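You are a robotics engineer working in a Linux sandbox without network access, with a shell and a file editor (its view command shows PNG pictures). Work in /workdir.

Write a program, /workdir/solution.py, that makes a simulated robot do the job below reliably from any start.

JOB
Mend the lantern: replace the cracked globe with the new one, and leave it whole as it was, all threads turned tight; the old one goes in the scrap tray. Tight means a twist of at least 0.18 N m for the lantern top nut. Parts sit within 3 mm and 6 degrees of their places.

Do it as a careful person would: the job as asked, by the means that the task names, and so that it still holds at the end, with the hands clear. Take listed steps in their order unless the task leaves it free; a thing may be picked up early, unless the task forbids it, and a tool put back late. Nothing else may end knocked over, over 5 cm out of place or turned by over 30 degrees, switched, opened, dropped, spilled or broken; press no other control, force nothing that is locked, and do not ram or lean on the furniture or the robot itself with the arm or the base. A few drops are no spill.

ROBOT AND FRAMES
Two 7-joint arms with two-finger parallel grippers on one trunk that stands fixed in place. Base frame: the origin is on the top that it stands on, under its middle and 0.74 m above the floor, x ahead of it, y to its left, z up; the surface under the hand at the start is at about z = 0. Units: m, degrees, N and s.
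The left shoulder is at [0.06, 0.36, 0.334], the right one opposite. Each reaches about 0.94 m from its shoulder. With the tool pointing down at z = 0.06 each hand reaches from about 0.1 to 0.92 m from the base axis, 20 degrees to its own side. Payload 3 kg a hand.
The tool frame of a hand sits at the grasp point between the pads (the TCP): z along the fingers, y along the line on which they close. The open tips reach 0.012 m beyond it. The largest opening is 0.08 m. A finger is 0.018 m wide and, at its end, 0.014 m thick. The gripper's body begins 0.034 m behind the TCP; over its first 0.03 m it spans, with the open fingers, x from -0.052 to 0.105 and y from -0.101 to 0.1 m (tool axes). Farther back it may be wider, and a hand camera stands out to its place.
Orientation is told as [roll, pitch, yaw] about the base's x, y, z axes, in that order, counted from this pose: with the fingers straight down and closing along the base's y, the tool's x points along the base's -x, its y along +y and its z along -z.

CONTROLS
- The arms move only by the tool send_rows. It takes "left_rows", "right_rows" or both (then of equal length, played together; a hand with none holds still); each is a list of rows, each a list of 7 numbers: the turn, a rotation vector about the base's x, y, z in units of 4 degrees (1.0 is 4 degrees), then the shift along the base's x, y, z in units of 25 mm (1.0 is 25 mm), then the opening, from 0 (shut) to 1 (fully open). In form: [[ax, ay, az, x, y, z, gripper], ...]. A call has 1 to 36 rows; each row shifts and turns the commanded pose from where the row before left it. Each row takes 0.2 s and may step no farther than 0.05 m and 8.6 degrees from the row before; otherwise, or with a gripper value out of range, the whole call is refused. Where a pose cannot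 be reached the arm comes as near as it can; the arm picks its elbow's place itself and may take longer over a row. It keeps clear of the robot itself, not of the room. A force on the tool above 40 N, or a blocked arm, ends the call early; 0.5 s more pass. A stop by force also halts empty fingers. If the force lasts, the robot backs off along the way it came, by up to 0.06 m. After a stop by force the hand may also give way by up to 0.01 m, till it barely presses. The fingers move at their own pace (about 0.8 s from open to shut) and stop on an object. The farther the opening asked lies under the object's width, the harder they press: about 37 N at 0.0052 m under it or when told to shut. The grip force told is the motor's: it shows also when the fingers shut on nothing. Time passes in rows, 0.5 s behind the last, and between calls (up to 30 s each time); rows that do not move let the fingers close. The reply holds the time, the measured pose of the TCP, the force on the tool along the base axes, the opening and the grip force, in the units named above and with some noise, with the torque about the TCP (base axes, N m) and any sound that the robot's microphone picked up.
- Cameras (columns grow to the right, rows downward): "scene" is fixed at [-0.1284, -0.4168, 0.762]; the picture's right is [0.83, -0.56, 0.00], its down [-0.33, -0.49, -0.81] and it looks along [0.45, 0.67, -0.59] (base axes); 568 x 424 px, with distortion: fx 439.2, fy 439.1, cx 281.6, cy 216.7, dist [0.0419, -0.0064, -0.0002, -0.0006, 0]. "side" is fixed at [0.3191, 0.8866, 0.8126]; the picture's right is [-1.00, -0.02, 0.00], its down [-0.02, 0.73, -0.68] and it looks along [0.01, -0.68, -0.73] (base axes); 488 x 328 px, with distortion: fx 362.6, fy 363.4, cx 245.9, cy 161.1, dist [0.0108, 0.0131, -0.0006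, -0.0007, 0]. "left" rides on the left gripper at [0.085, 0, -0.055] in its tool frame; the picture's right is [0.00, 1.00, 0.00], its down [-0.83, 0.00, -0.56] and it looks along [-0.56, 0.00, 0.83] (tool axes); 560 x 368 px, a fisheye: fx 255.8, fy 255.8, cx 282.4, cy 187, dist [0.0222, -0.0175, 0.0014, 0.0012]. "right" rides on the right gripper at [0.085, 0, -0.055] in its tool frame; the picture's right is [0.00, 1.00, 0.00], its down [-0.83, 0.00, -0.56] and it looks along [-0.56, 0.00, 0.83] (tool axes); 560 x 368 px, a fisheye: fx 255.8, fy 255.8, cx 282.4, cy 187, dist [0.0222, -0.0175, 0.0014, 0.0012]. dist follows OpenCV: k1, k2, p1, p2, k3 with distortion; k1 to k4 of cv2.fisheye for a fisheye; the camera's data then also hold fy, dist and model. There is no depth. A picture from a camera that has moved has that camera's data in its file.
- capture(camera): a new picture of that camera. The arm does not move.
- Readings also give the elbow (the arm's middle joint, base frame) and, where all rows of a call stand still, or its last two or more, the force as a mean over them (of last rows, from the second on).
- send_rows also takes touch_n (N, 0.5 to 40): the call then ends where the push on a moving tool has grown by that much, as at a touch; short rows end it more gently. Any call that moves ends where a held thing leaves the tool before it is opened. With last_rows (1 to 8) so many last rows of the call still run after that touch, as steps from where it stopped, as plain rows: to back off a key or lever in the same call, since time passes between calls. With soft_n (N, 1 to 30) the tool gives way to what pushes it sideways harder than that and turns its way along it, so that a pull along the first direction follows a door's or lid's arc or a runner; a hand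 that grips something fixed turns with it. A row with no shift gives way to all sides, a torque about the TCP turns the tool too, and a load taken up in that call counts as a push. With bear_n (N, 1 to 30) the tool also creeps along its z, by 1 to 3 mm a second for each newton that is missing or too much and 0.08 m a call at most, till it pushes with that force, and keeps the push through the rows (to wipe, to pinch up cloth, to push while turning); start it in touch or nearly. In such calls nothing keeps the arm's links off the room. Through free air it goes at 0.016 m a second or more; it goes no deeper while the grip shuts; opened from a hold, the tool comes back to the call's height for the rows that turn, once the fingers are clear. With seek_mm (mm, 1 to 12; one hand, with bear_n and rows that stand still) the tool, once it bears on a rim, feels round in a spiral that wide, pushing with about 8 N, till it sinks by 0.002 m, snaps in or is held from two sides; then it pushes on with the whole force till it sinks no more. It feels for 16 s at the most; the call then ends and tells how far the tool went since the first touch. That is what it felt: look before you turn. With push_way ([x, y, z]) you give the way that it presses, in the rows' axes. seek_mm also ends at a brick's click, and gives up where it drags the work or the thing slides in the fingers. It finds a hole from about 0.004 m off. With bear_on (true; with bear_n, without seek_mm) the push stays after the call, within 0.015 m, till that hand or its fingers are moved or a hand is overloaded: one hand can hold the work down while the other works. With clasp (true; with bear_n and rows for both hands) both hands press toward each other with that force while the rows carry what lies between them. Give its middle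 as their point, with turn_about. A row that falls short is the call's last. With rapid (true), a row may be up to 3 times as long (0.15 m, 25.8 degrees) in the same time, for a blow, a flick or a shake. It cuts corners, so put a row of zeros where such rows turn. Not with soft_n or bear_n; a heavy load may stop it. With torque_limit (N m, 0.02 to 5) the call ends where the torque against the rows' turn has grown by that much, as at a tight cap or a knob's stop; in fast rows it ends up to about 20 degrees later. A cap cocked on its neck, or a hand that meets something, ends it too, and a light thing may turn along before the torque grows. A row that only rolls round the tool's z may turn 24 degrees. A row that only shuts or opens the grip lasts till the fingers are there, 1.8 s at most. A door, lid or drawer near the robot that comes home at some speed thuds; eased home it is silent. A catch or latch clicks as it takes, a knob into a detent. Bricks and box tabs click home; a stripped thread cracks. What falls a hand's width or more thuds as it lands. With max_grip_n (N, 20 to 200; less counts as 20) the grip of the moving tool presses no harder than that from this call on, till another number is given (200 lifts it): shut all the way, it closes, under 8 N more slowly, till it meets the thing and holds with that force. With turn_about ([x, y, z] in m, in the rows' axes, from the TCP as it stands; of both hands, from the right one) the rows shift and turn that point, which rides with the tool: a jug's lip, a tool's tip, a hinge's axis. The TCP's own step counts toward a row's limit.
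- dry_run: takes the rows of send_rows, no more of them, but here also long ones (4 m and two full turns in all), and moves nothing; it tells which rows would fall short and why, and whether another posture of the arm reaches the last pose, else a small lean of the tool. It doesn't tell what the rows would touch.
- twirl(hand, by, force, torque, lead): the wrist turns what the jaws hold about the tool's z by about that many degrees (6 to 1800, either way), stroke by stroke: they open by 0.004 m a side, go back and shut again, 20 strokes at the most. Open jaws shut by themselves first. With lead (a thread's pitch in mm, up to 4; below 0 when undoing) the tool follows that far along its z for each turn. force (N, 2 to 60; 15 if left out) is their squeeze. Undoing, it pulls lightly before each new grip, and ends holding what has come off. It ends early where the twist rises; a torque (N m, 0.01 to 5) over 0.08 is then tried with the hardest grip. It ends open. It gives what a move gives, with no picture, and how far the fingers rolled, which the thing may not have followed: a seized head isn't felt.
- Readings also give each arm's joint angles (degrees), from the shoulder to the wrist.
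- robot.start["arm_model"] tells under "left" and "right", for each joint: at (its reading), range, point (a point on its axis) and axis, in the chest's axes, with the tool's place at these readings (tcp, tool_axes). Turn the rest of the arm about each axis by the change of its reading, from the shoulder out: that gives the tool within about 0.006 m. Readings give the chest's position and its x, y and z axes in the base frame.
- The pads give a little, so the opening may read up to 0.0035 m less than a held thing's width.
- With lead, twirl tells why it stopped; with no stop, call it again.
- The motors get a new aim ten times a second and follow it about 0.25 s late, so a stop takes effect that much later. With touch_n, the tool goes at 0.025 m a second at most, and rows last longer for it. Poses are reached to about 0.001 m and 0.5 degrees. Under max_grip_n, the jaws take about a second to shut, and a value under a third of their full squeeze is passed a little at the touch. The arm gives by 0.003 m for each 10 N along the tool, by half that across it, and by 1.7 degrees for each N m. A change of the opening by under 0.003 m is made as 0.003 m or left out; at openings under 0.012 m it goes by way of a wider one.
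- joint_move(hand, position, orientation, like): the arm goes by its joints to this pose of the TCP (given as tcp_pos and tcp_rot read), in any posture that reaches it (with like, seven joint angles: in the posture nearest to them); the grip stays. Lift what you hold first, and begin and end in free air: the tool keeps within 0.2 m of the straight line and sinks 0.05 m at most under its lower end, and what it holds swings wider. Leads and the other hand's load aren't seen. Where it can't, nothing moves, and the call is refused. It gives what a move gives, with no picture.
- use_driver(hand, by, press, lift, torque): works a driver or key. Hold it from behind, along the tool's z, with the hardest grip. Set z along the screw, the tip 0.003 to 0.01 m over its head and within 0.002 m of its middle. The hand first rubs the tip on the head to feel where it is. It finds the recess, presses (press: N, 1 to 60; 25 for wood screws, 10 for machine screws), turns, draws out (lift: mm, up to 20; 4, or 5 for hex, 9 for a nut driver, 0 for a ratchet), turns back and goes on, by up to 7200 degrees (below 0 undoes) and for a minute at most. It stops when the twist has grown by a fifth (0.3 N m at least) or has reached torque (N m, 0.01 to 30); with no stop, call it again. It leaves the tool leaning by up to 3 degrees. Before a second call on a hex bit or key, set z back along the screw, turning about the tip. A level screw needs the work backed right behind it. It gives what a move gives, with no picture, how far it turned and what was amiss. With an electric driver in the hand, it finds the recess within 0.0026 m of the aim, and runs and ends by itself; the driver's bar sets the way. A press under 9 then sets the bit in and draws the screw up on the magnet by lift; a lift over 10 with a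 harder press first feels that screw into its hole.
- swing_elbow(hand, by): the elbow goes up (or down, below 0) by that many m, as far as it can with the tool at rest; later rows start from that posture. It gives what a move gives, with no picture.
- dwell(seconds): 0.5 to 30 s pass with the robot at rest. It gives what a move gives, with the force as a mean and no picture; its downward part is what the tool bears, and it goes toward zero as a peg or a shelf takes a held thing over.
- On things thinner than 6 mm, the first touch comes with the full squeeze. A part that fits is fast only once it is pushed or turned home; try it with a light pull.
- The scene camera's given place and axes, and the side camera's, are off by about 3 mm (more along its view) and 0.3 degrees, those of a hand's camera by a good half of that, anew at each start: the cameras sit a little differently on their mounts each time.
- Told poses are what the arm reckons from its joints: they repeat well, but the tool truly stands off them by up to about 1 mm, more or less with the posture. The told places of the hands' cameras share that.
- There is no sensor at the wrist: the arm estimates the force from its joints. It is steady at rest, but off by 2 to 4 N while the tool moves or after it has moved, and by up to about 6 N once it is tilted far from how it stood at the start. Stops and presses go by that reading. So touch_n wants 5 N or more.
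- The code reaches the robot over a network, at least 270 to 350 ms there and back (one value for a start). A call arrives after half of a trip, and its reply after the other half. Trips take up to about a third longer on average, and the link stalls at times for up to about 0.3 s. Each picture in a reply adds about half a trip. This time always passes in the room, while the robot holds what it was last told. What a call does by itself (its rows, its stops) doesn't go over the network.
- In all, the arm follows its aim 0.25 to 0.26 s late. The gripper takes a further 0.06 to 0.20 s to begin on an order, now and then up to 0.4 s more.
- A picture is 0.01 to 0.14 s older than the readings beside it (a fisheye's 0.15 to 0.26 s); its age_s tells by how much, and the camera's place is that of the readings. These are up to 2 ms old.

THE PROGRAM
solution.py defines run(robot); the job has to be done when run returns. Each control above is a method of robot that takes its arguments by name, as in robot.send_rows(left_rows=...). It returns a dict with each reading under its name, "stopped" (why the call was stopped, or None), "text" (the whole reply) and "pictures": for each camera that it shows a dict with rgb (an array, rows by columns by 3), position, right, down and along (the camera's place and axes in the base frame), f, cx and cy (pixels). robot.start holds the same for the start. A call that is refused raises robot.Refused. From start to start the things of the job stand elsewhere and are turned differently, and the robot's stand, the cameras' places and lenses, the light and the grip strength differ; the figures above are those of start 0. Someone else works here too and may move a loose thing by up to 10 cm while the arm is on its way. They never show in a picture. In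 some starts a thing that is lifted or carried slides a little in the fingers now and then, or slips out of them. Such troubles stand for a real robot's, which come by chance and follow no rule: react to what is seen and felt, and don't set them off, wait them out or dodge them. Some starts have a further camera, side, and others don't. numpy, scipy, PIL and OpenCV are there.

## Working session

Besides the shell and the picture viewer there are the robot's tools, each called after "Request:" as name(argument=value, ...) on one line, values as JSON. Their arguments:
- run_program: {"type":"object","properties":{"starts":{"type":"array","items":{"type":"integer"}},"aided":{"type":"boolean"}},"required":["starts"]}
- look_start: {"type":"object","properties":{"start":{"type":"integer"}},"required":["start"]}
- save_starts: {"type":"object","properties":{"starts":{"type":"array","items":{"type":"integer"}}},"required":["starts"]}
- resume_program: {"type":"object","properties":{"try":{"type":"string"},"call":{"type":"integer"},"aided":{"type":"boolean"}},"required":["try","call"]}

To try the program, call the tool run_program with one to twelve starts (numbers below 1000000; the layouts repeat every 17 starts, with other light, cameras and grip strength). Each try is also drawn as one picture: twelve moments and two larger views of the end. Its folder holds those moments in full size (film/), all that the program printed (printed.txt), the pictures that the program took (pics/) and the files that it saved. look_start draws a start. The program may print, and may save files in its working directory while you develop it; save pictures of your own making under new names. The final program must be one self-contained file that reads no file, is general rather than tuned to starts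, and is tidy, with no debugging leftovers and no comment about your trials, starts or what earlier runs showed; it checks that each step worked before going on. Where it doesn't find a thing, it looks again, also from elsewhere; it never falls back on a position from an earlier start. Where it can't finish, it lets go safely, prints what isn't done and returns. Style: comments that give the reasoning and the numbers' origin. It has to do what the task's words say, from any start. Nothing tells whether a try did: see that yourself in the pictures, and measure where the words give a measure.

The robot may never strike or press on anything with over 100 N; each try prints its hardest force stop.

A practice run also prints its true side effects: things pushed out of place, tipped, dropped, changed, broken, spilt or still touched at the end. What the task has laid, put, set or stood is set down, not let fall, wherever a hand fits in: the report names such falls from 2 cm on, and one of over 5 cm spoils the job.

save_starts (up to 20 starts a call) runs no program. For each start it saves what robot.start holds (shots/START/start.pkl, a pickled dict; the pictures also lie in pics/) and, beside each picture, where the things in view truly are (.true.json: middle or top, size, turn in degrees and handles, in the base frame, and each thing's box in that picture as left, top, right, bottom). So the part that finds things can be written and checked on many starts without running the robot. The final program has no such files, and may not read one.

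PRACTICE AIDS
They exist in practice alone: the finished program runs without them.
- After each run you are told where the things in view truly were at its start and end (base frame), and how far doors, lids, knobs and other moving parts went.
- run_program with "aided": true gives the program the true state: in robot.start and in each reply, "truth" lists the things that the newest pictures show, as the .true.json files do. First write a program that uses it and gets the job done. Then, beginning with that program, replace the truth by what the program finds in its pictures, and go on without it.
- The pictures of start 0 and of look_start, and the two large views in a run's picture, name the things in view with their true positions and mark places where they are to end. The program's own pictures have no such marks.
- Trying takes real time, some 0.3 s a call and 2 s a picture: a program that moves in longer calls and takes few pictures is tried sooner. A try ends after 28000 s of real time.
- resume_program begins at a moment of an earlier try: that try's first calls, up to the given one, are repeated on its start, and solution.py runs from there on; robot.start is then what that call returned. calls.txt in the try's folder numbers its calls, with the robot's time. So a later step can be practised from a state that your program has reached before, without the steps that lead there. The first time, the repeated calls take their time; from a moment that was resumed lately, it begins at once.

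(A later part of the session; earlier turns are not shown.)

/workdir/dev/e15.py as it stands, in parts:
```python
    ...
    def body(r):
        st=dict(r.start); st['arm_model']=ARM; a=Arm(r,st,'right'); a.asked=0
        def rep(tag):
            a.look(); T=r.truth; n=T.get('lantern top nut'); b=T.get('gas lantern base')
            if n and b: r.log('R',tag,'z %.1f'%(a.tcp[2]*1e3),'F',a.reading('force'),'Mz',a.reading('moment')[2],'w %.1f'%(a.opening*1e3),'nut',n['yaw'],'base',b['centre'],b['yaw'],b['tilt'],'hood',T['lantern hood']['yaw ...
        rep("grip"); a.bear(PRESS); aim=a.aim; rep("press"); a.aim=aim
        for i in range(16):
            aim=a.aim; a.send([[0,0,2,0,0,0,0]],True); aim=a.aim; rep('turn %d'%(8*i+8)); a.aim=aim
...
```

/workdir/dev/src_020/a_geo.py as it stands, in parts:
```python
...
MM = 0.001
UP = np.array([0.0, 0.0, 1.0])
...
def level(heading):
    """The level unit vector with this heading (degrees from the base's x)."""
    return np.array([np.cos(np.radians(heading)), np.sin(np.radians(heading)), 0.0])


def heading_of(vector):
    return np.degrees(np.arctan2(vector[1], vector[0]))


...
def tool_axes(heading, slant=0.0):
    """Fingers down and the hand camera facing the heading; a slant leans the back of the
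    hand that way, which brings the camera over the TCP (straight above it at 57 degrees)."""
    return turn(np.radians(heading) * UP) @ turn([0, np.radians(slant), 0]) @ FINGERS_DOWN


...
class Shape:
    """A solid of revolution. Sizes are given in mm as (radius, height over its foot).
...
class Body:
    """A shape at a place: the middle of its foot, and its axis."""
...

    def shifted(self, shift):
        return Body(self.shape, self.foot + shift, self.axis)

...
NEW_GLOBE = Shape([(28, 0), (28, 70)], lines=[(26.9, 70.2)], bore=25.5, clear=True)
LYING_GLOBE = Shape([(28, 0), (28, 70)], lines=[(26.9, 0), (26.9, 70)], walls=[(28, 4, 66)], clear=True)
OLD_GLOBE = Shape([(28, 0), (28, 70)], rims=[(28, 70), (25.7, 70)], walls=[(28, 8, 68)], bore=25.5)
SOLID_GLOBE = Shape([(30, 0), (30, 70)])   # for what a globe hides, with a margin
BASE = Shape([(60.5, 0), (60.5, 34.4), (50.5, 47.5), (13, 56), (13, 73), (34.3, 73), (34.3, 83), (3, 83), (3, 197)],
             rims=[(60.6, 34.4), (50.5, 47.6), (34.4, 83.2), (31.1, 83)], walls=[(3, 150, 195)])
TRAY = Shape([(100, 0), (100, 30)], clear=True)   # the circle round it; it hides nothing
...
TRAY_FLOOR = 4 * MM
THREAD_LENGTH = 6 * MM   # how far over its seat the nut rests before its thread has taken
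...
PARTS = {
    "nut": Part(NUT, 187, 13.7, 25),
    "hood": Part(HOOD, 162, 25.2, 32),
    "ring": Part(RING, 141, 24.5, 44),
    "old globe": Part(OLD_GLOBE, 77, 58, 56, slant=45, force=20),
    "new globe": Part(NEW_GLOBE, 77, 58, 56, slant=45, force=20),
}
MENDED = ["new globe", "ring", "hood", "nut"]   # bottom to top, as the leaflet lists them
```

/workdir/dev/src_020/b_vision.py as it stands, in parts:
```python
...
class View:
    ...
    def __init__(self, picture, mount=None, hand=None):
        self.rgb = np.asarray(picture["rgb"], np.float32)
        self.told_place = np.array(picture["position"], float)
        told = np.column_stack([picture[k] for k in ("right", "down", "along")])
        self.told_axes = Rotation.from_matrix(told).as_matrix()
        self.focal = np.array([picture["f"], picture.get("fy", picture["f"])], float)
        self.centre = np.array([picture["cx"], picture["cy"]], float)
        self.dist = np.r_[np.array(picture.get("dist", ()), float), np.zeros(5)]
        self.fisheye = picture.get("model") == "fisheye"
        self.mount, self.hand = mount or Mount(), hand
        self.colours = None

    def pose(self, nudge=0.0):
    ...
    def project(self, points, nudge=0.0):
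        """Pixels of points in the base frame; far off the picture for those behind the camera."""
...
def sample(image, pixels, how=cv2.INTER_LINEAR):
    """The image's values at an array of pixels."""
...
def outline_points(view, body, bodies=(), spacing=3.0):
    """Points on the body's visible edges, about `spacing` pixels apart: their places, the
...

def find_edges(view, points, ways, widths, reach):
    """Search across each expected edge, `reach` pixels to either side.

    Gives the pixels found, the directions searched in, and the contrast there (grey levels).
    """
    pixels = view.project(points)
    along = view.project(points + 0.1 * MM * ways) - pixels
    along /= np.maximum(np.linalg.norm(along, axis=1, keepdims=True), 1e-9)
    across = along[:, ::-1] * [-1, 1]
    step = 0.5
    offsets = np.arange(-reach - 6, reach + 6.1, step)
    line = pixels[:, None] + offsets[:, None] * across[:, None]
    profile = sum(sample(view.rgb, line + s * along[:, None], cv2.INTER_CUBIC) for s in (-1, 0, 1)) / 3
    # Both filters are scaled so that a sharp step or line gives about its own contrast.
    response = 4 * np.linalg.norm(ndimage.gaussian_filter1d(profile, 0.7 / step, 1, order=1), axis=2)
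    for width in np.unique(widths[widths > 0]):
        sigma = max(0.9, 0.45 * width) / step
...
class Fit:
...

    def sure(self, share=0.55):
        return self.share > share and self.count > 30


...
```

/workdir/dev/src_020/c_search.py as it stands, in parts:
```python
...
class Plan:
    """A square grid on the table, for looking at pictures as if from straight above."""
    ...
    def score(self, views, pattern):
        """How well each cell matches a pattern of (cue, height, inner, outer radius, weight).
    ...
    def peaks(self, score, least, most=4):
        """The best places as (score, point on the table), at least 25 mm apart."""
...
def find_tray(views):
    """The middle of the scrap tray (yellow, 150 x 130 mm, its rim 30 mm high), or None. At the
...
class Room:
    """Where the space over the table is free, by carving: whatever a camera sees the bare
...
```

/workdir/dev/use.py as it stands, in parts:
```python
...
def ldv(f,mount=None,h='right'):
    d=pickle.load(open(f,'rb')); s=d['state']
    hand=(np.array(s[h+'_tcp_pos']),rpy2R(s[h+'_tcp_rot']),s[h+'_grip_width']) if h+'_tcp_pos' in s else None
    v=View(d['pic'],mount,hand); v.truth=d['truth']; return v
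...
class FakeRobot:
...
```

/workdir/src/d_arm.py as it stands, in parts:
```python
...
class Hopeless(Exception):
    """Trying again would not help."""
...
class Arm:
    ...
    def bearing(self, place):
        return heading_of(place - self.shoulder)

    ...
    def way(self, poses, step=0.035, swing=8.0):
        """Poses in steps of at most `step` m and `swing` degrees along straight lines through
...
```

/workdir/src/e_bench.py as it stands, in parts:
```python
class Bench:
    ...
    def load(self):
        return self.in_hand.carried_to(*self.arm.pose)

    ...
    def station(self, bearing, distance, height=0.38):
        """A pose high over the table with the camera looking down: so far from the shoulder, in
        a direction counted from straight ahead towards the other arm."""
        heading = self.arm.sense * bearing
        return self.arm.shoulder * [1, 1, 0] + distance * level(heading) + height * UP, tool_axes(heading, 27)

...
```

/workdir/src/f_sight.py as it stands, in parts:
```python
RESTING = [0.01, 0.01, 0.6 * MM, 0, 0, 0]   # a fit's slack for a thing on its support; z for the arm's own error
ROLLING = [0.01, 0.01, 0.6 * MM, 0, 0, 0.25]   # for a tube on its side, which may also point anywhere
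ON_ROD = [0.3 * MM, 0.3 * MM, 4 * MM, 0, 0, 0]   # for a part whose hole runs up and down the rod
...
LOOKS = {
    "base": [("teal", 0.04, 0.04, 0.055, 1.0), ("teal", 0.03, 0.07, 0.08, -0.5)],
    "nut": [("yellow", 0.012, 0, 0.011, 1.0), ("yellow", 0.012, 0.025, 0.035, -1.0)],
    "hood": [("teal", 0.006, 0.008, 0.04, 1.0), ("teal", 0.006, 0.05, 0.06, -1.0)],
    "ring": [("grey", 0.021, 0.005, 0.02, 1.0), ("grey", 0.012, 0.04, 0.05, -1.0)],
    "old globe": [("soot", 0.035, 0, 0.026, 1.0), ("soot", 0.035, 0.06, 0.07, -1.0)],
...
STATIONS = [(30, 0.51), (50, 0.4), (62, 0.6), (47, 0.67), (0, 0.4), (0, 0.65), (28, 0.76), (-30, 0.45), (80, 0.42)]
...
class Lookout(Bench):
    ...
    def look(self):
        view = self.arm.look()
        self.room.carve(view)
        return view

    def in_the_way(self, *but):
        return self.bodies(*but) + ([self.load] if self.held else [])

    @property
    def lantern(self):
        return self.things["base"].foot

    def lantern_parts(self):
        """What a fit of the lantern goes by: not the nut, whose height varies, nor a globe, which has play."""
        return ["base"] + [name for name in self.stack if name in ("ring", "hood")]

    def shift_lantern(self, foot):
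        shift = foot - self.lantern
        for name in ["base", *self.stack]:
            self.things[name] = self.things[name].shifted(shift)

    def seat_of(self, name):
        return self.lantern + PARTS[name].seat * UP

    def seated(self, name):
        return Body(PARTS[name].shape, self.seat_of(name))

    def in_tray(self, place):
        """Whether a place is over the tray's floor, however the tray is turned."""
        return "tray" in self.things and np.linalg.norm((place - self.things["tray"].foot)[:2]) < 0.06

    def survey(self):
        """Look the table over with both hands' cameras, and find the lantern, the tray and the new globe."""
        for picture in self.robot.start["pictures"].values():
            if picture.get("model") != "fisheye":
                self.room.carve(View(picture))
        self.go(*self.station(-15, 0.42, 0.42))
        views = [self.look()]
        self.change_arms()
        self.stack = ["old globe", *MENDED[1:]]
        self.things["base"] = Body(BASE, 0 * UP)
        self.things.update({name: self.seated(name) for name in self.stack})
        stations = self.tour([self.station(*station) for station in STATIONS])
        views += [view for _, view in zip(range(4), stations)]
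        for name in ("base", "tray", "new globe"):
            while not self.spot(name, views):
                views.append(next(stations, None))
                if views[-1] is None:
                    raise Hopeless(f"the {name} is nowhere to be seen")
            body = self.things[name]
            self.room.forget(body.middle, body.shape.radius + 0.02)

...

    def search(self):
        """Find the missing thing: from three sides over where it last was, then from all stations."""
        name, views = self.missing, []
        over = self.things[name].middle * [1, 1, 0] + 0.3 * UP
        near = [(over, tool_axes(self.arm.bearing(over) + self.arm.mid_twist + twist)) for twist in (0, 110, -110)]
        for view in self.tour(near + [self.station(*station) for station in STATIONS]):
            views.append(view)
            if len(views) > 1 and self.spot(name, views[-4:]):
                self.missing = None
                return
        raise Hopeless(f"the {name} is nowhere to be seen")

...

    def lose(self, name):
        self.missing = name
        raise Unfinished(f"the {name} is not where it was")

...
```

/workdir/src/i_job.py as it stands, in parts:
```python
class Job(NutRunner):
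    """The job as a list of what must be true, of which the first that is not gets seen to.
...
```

View /workdir/dev/a.png

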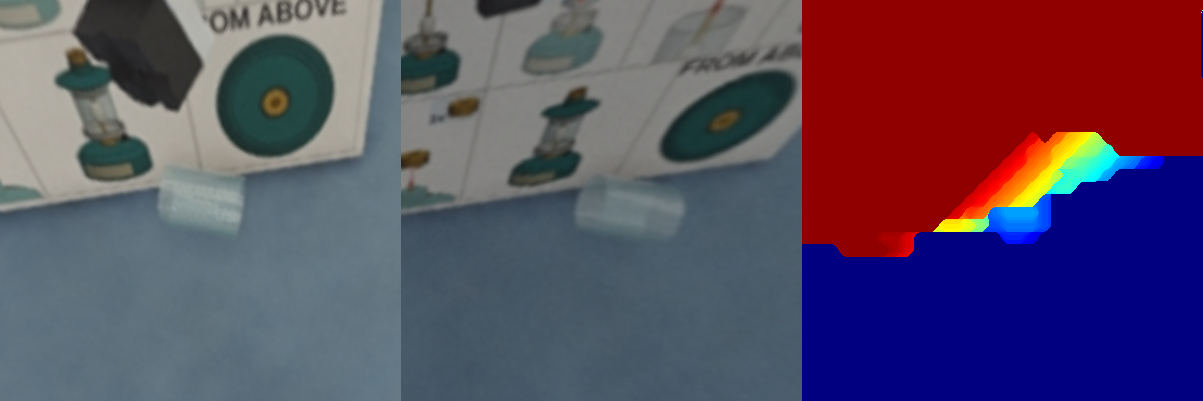

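```bash
cd /workdir && python3 - <<'E'
def sub(f,a,b,n=1):
    s=open(f).read(); assert s.count(a)==n,(f,a,s.count(a)); open(f,'w').write(s.replace(a,b))
f='src/a_geo.py'
sub(f,'''LYING_GLOBE = Shape([(28, 0), (28, 70)], lines=[(26.9, 0), (26.9, 70)], walls=[(28, 4, 66)], clear=True)
''','')
sub(f,'''SOLID_GLOBE =''','''LYING_GLOBE = Shape([(28, 0), (28, 70)], rims=[(28, 0), (28, 70)], walls=[(28, 4, 66)], bore=25.5)   # either one
SOLID_GLOBE =''')
sub(f,'''MENDED = ["new globe", "ring", "hood", "nut"]   # bottom to top, as the leaflet lists them
''','''MENDED = ["new globe", "ring", "hood", "nut"]   # bottom to top, as the leaflet lists them


def resting(name, place, heading=None):
    """A part on the level support at this place: upright, or a globe on its side along a heading."""
    if heading is None:
        return Body(PARTS[name].shape, place)
    axis = level(heading)
    return Body(LYING_GLOBE, place + LYING_GLOBE.radius * UP - LYING_GLOBE.height / 2 * axis, axis)
''')
sub(f,'''    def shifted(self, shift):''','''    @property
    def sole(self):
        """The middle of what it rests on, standing or lying."""
        return self.middle - self.shape.radius * UP if self.lying else self.foot

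    def shifted(self, shift):''')
f='src/b_vision.py'
sub(f,'''        self.colours = None
''','''        self.colours = self.slopes = None
''')
sub(f,'''def find_edges(view, points, ways, widths, reach):''','''def in_picture(view, points, ways):
    """The pixels of points on an edge, and the edge's directions in the picture."""
    pixels = view.project(points)
    along = view.project(points + 0.1 * MM * ways) - pixels
    return pixels, along / np.maximum(np.linalg.norm(along, axis=1, keepdims=True), 1e-9)


def find_edges(view, points, ways, widths, reach):''')
sub(f,'''    pixels = view.project(points)
    along = view.project(points + 0.1 * MM * ways) - pixels
    along /= np.maximum(np.linalg.norm(along, axis=1, keepdims=True), 1e-9)
    across =''','''    pixels, along = in_picture(view, points, ways)
    across =''')
open(f,'a').write('''

def scan(views, body, others=()):
    """Slide a body over the table, up to 36 mm each way, to where most of its outline lies on edges
    that run the right way. Gives that share and the body there, as a start for a fit."""
    steps = np.arange(-12, 13) * 3 * MM
    shifts = np.stack(np.meshgrid(steps, steps, [0.0]), -1).reshape(-1, 3)
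    votes = [np.zeros((len(shifts), 20))]   # so that a handful of points cannot win
    for view in views:
        if view.slopes is None:
            u, v = (ndimage.gaussian_filter(view.rgb, (0.8, 0.8, 0), order=o) for o in ((0, 1, 0), (1, 0, 0)))
            view.slopes = cv2.GaussianBlur(np.dstack([(u * u - v * v).sum(2), (2 * u * v).sum(2)]), (0, 0), 1.0)
        points, ways, _ = outline_points(view, body, others, spacing=5.0)
        if len(points):
            x, y = in_picture(view, points, ways)[1].T
            slopes = sample(view.slopes, view.project(points + shifts[:, None]))
            across = slopes[..., 0] * (y * y - x * x) - slopes[..., 1] * 2 * x * y
            votes.append(np.sqrt(np.clip(across / 16, 0, 1)))   # full marks at 4 grey levels per pixel
    shares = np.hstack(votes).mean(1)
    return shares.max(), body.shifted(shifts[shares.argmax()])
''')
f='src/f_sight.py'
s=open(f).read(); a=s.index('    def search(self):'); b=s.index('    def lose(self, name):')
s=s[:a]+'''    def look_round(self, place):
        """Pictures from three sides over a place, from just above the tallest thing."""
        over = np.r_[place[:2], Room.TALLEST + 0.025]
        middle = self.arm.bearing(over) + self.arm.mid_twist
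        return self.tour([(over, tool_axes(middle + twist)) for twist in (0, 110, -110)])

    def search(self):
        """Find the missing thing: near where it last was, or else anywhere on the table."""
        name, views = self.missing, []
        last = self.things[name].middle
        for tour, plan in ((self.look_round(last), Plan(last, 0.2)),
                           (self.tour([self.station(*station) for station in STATIONS]), Plan())):
            for view in tour:
                views.append(view)
                if len(views) > 1 and self.spot(name, views[-4:], plan):
                    self.missing = None
                    return
        raise Hopeless(f"the {name} is nowhere to be seen")

    def guesses(self, name, views, plan):
        """Where and how a thing may be, by its colours, as (bodies, slack) to fit. Colour places a
        see-through tube only roughly, so its outline is first slid to the likeliest place."""
        def places(look):
            return [place + TRAY_FLOOR * self.in_tray(place) * UP
                    for _, place in plan.peaks(plan.score(views, LOOKS[look]), 0.3)]

        def slid(bodies):
            return sorted((scan(views, body, self.in_the_way(name)) for body in bodies), key=lambda one: -one[0])

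        if name == "base":
            parts = [self.things[part] for part in self.lantern_parts()]
            return [([body.shifted(place - self.lantern) for body in parts], RESTING) for place in places(name)]
        upright = [resting(name, place) for place in places(name)]
        if name == "old globe":
            upright = [body for _, body in slid(upright)]
        guesses = [([body], RESTING) for body in upright]
        if "globe" in name:
            lying = [resting(name, place, heading) for heading in range(0, 180, 12)
                     for place in places("lying globe" if name == "new globe" else name)[:3]]
            guesses += [([body], ROLLING) for _, body in slid(lying)[:4]]
        if all(PARTS[part].seat < PARTS[name].seat for part in self.stack if part != name):
            dropped_on = self.seated(name).shifted(THREAD_LENGTH * UP * (name == "nut"))
            guesses.append(([dropped_on], RESTING if "globe" in name else ON_ROD))
        return guesses

    def spot(self, name, views, plan):
        """Look for a thing on a part of the table. Gives whether it was found."""
        if name == "tray":
            middle = find_tray(views)
            if middle is not None:
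                self.things[name] = Body(TRAY, middle)
            return middle is not None
        others = self.in_the_way(name, *(["base", *self.stack] if name == "base" else []))
        fits = [fit(views, bodies, slack, others=others, reaches=(12, 8, 4, 2.5, 2))
                for bodies, slack in self.guesses(name, views, plan)]
        found = max(fits, key=lambda one: one.weight, default=None)
        if found is None or found.weight < 2:
            return False
        if name == "base":
            self.shift_lantern(found.body.foot)
        else:
            dropped_on = bool(found.body.middle[2] > 0.08)
            self.things[name] = found.body
            self.stack = [part for part in self.stack if part != name] + [name] * dropped_on
            self.askew = self.askew or dropped_on   # it may have caught on an edge
        return True

'''+s[b:]
s=s.replace('while not self.spot(name, views):','while not self.spot(name, views, Plan()):')
open(f,'w').write(s)
sub('src/b_vision.py','''    def sure(self, share=0.55):''','''    @property
    def weight(self):
        """The evidence for it: among clutter a wrong fit finds some 40 % of its edges by chance."""
        return (self.share - 0.4) * np.sqrt(self.count) * (self.count > 50)

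    def sure(self, share=0.55):''')
sub('src/f_sight.py','''        return Body(PARTS[name].shape, self.seat_of(name))
''','''        return resting(name, self.seat_of(name))
''')
E
cat > dev/t16.py <<'E'
exec(open('/workdir/dev/use.py').read())
import time
_fit=fit
def fit(*a,**k):
    f=_fit(*a,**k); print('    ',f.body.sole*1e3,'lying %d'%heading_of(f.body.axis) if f.body.lying else 'up','share %.2f n %d w %.1f'%(f.share,f.count,f.weight)); return f
def side(f):
    d=pickle.load(open(f,'rb')); s=d['state']; return min(('left','right'),key=lambda h:np.linalg.norm(np.array(s[h+'_tcp_pos'])-d['pic']['position']))
def test(run,s,ns,name,plan):
    j=Job(FakeRobot(pickle.load(open(f'/workdir/shots/{s%17}/start.pkl','rb'))))
    fs=['/workdir/runs/%s/v%04d.pkl'%(run,n) for n in ns]; V=[ldv(f,None,side(f)) for f in fs]; T=V[-1].truth
    j.things['base']=Body(BASE,np.array(T['gas lantern base']['centre'])*[1,1,0]); j.things['tray']=Body(TRAY,np.array(T['scrap tray']['centre'])*[1,1,0])
    j.stack=['ring']; j.things['ring']=j.seated('ring')
    t=time.time(); print(run,ns,name,'true',T[{'old globe':'cracked globe'}.get(name,name)]['centre']); print('  ->',j.spot(name,V,plan),'%.1fs'%(time.time()-t))
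if __name__=='__main__':
    test('025_start34',34,[680,688],'old globe',Plan((0.27,-0.06),0.2))
    test('018_start12',12,[5,12,16,20,24],'new globe',Plan())
E
python3 dev/t16.py
```

```text
025_start34 [680, 688] old globe true [0.294, -0.039, 0.039]
     [297.57 -41.1    3.73] up share 0.68 n 187 w 3.9
     [297.56 -41.1    3.73] up share 0.70 n 187 w 4.0
     [297.55 -41.12   3.68] up share 0.70 n 187 w 4.1
     [244.94 -27.41   0.05] up share 0.35 n 188 w -0.7
     [302.97 -31.91   4.02] lying 3 share 0.49 n 174 w 1.2
     [302.85 -36.66   3.93] lying 21 share 0.42 n 194 w 0.2
     [304.7  -44.88   3.97] lying -179 share 0.51 n 173 w 1.5
     [294.24 -30.11   4.11] lying 65 share 0.40 n 171 w 0.0
  -> True 1.2s
018_start12 [5, 12, 16, 20, 24] new globe true [0.486, 0.175, 0.028]
     [ 724.66 -618.78   -0.01] up share 0.35 n 20 w -0.0
     [492.22 173.16   0.27] lying 78 share 0.51 n 245 w 1.7
     [492.23 173.14   0.27] lying 78 share 0.51 n 245 w 1.7
     [492.22 173.15   0.28] lying 78 share 0.51 n 245 w 1.7
     [492.21 173.1    0.25] lying 78 share 0.52 n 245 w 1.9
  -> False 7.4s
```

```bash
cd /workdir; ls; wc -l src/*; cat dev/build.sh; cat src/a_geo.py
```

```text
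__pycache__
dev
pics
runs
shots
solution.py
src
start0
  170 src/a_geo.py
  264 src/b_vision.py
  151 src/c_search.py
  207 src/d_arm.py
  175 src/e_bench.py
  190 src/f_sight.py
  163 src/g_hands.py
  137 src/h_nut.py
  131 src/i_job.py
 1588 total
#!/bin/bash
# build.sh            -> final solution ; build.sh x.py -> sources + proxy + experiment
cd /workdir; first=1; : > solution.py
for f in src/[a-y]_*.py; do [ $first = 1 ] || printf '\n\n' >> solution.py; first=0; cat $f >> solution.py; done
if [ -n "$1" ]; then printf '\n\n' >> solution.py; cat dev/proxy.py dev/trace.py >> solution.py; for x in "$@"; do cat dev/$x >> solution.py; done; fi
python3 -m py_compile solution.py
import cv2
import numpy as np
from scipy import ndimage
from scipy.spatial.transform import Rotation

MM = 0.001
UP = np.array([0.0, 0.0, 1.0])
FINGERS_DOWN = np.diag([-1.0, 1.0, -1.0])   # the tool's axes at roll = pitch = yaw = 0


def turn(vector):
    """The rotation matrix of a rotation vector (radians)."""
    return cv2.Rodrigues(np.asarray(vector, float))[0]


def turn_between(start, end):
    """The rotation vector (radians, base axes) that takes one set of axes to another."""
    return Rotation.from_matrix(end @ start.T).as_rotvec()


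def unit(vector):
    return vector / max(np.linalg.norm(vector), 1e-12)


def level(heading):
    """The level unit vector with this heading (degrees from the base's x)."""
    return np.array([np.cos(np.radians(heading)), np.sin(np.radians(heading)), 0.0])


def heading_of(vector):
    return np.degrees(np.arctan2(vector[1], vector[0]))


def degrees_between(a, b):
    return np.degrees(np.arccos(np.clip(unit(a) @ unit(b), -1, 1)))


def tool_axes(heading, slant=0.0):
    """Fingers down and the hand camera facing the heading; a slant leans the back of the
    hand that way, which brings the camera over the TCP (straight above it at 57 degrees)."""
    return turn(np.radians(heading) * UP) @ turn([0, np.radians(slant), 0]) @ FINGERS_DOWN


def axes_along(axis):
    """Any right-handed axes whose z is the given one."""
    x = unit(np.cross([0.0, 1.0, 0.0] if abs(axis[1]) < 0.9 else UP, axis))
    return np.column_stack([x, np.cross(axis, x), axis])


class Shape:
    """A solid of revolution. Sizes are given in mm as (radius, height over its foot).

    outline: its outer profile, bottom to top.  rims: circles that show as sharp edges.
    walls: (radius, from, to) of cylinders whose outline shows.  lines: circles that show
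    as a thin pale line (the end of a glass tube).  bore: the radius of a hollow middle.
    """

    def __init__(self, outline, rims=(), walls=(), lines=(), bore=0.0, clear=False):
        self.r, self.z = np.array(outline, float).T * MM
        self.z = self.z + 1e-7 * np.arange(len(self.z))   # np.interp wants rising heights
        self.rims, self.walls, self.lines = (np.array(x, float) * MM for x in (rims, walls, lines))
        self.bore, self.clear = bore * MM, clear
        self.radius, self.height = self.r.max(), self.z[-1]

    def radius_at(self, z):
        return np.interp(z, self.z, self.r, left=-1.0, right=-1.0)


class Body:
    """A shape at a place: the middle of its foot, and its axis."""

    def __init__(self, shape, foot, axis=UP):
        self.shape, self.foot, self.axis = shape, np.array(foot, float), unit(np.array(axis, float))

    def at(self, height):
        return self.foot + height * self.axis

    @property
    def middle(self):
        return self.at(self.shape.height / 2)

    @property
    def lean(self):
        return degrees_between(self.axis, UP)

    @property
    def lying(self):
        return self.lean > 45

    @property
    def sole(self):
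        """The middle of what it rests on, standing or lying."""
        return self.middle - self.shape.radius * UP if self.lying else self.foot

    def shifted(self, shift):
        return Body(self.shape, self.foot + shift, self.axis)

    def seen_from(self, origin, axes):
        return Body(self.shape, axes.T @ (self.foot - origin), axes.T @ self.axis)

    def carried_to(self, origin, axes):
        return Body(self.shape, origin + axes @ self.foot, axes @ self.axis)

    def cylindrical(self, points):
        offset = points - self.foot
        z = offset @ self.axis
        return np.sqrt(np.maximum((offset * offset).sum(-1) - z * z, 0)), z

    def gap(self, points):
        """The distance from these points to the body's outer hull; 0 inside it."""
        r, z = self.cylindrical(points)
        heights = np.union1d(self.shape.z, np.arange(0, self.shape.height, 3 * MM))
        beside = np.maximum(r[..., None] - self.shape.radius_at(heights), 0)
        return np.hypot(beside, z[..., None] - heights).min(-1)

    def hull(self):
        """Points round the body's outer profile."""
        a = np.linspace(0, 2 * np.pi, 10, False)
        rings = [np.column_stack([r * np.cos(a), r * np.sin(a), 0 * a + z]) for r, z in zip(self.shape.r, self.shape.z)]
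        return self.foot + np.concatenate(rings) @ axes_along(self.axis).T


# The parts' sizes, measured in close pictures taken with the hand camera from many sides.
NUT = Shape([(12.85, 0), (12.85, 12.6), (12, 13)], walls=[(13, 1, 12)],
            rims=[(12.85, 0.1), (13, 12.6), (4.4, 13)])
HOOD = Shape([(43.9, 0), (43.9, 2.1), (15.9, 11), (15.9, 24.4), (15, 25)], walls=[(16, 13, 24)],
             rims=[(43.9, 2.1), (15.9, 11), (16.1, 24.4), (3.45, 25.1)])
RING = Shape([(24.5, 0), (24.5, 6), (29, 6), (29, 9), (22, 9), (22, 21)], walls=[(22, 10, 20)],
             rims=[(29, 9.2), (22, 21.2), (3.4, 21.2)])
NEW_GLOBE = Shape([(28, 0), (28, 70)], lines=[(26.9, 70.2)], bore=25.5, clear=True)
OLD_GLOBE = Shape([(28, 0), (28, 70)], rims=[(28, 70), (25.7, 70)], walls=[(28, 8, 68)], bore=25.5)
LYING_GLOBE = Shape([(28, 0), (28, 70)], rims=[(28, 0), (28, 70)], walls=[(28, 4, 66)], bore=25.5)   # either one
SOLID_GLOBE = Shape([(30, 0), (30, 70)])   # for what a globe hides, with a margin
BASE = Shape([(60.5, 0), (60.5, 34.4), (50.5, 47.5), (13, 56), (13, 73), (34.3, 73), (34.3, 83), (3, 83), (3, 197)],
             rims=[(60.6, 34.4), (50.5, 47.6), (34.4, 83.2), (31.1, 83)], walls=[(3, 150, 195)])
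TRAY = Shape([(100, 0), (100, 30)], clear=True)   # the circle round it; it hides nothing
ROD_TOP = BASE.height
TRAY_FLOOR = 4 * MM
THREAD_LENGTH = 6 * MM   # how far over its seat the nut rests before its thread has taken


class Part:
    """A part of the lantern: its shape, the height of its foot in the whole lantern, and how it
    is held: the TCP's height over its foot and its width there (all mm), the hand's slant
    (degrees) and the most that the fingers may squeeze (N; 200 is no limit)."""

    def __init__(self, shape, seat, grip, width, slant=0.0, force=200):
        self.shape, self.seat, self.grip, self.width = shape, seat * MM, grip * MM, width * MM
        self.slant, self.force = slant, force


# The fingertips, 12 mm beyond the TCP, stay some 2 mm over whatever lies under them. The ring is
# held a little higher, or the rod would meet the palm. The rod stands 50 mm out of a globe, so
# a globe is held at a slant that lets the rod pass the palm, and, being glass, gently.
PARTS = {
    "nut": Part(NUT, 187, 13.7, 25),
    "hood": Part(HOOD, 162, 25.2, 32),
    "ring": Part(RING, 141, 24.5, 44),
    "old globe": Part(OLD_GLOBE, 77, 58, 56, slant=45, force=20),
    "new globe": Part(NEW_GLOBE, 77, 58, 56, slant=45, force=20),
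}
MENDED = ["new globe", "ring", "hood", "nut"]   # bottom to top, as the leaflet lists them


def resting(name, place, heading=None):
    """A part on the level support at this place: upright, or a globe on its side along a heading."""
    if heading is None:
        return Body(PARTS[name].shape, place)
    axis = level(heading)
    return Body(LYING_GLOBE, place + LYING_GLOBE.radius * UP - LYING_GLOBE.height / 2 * axis, axis)
```

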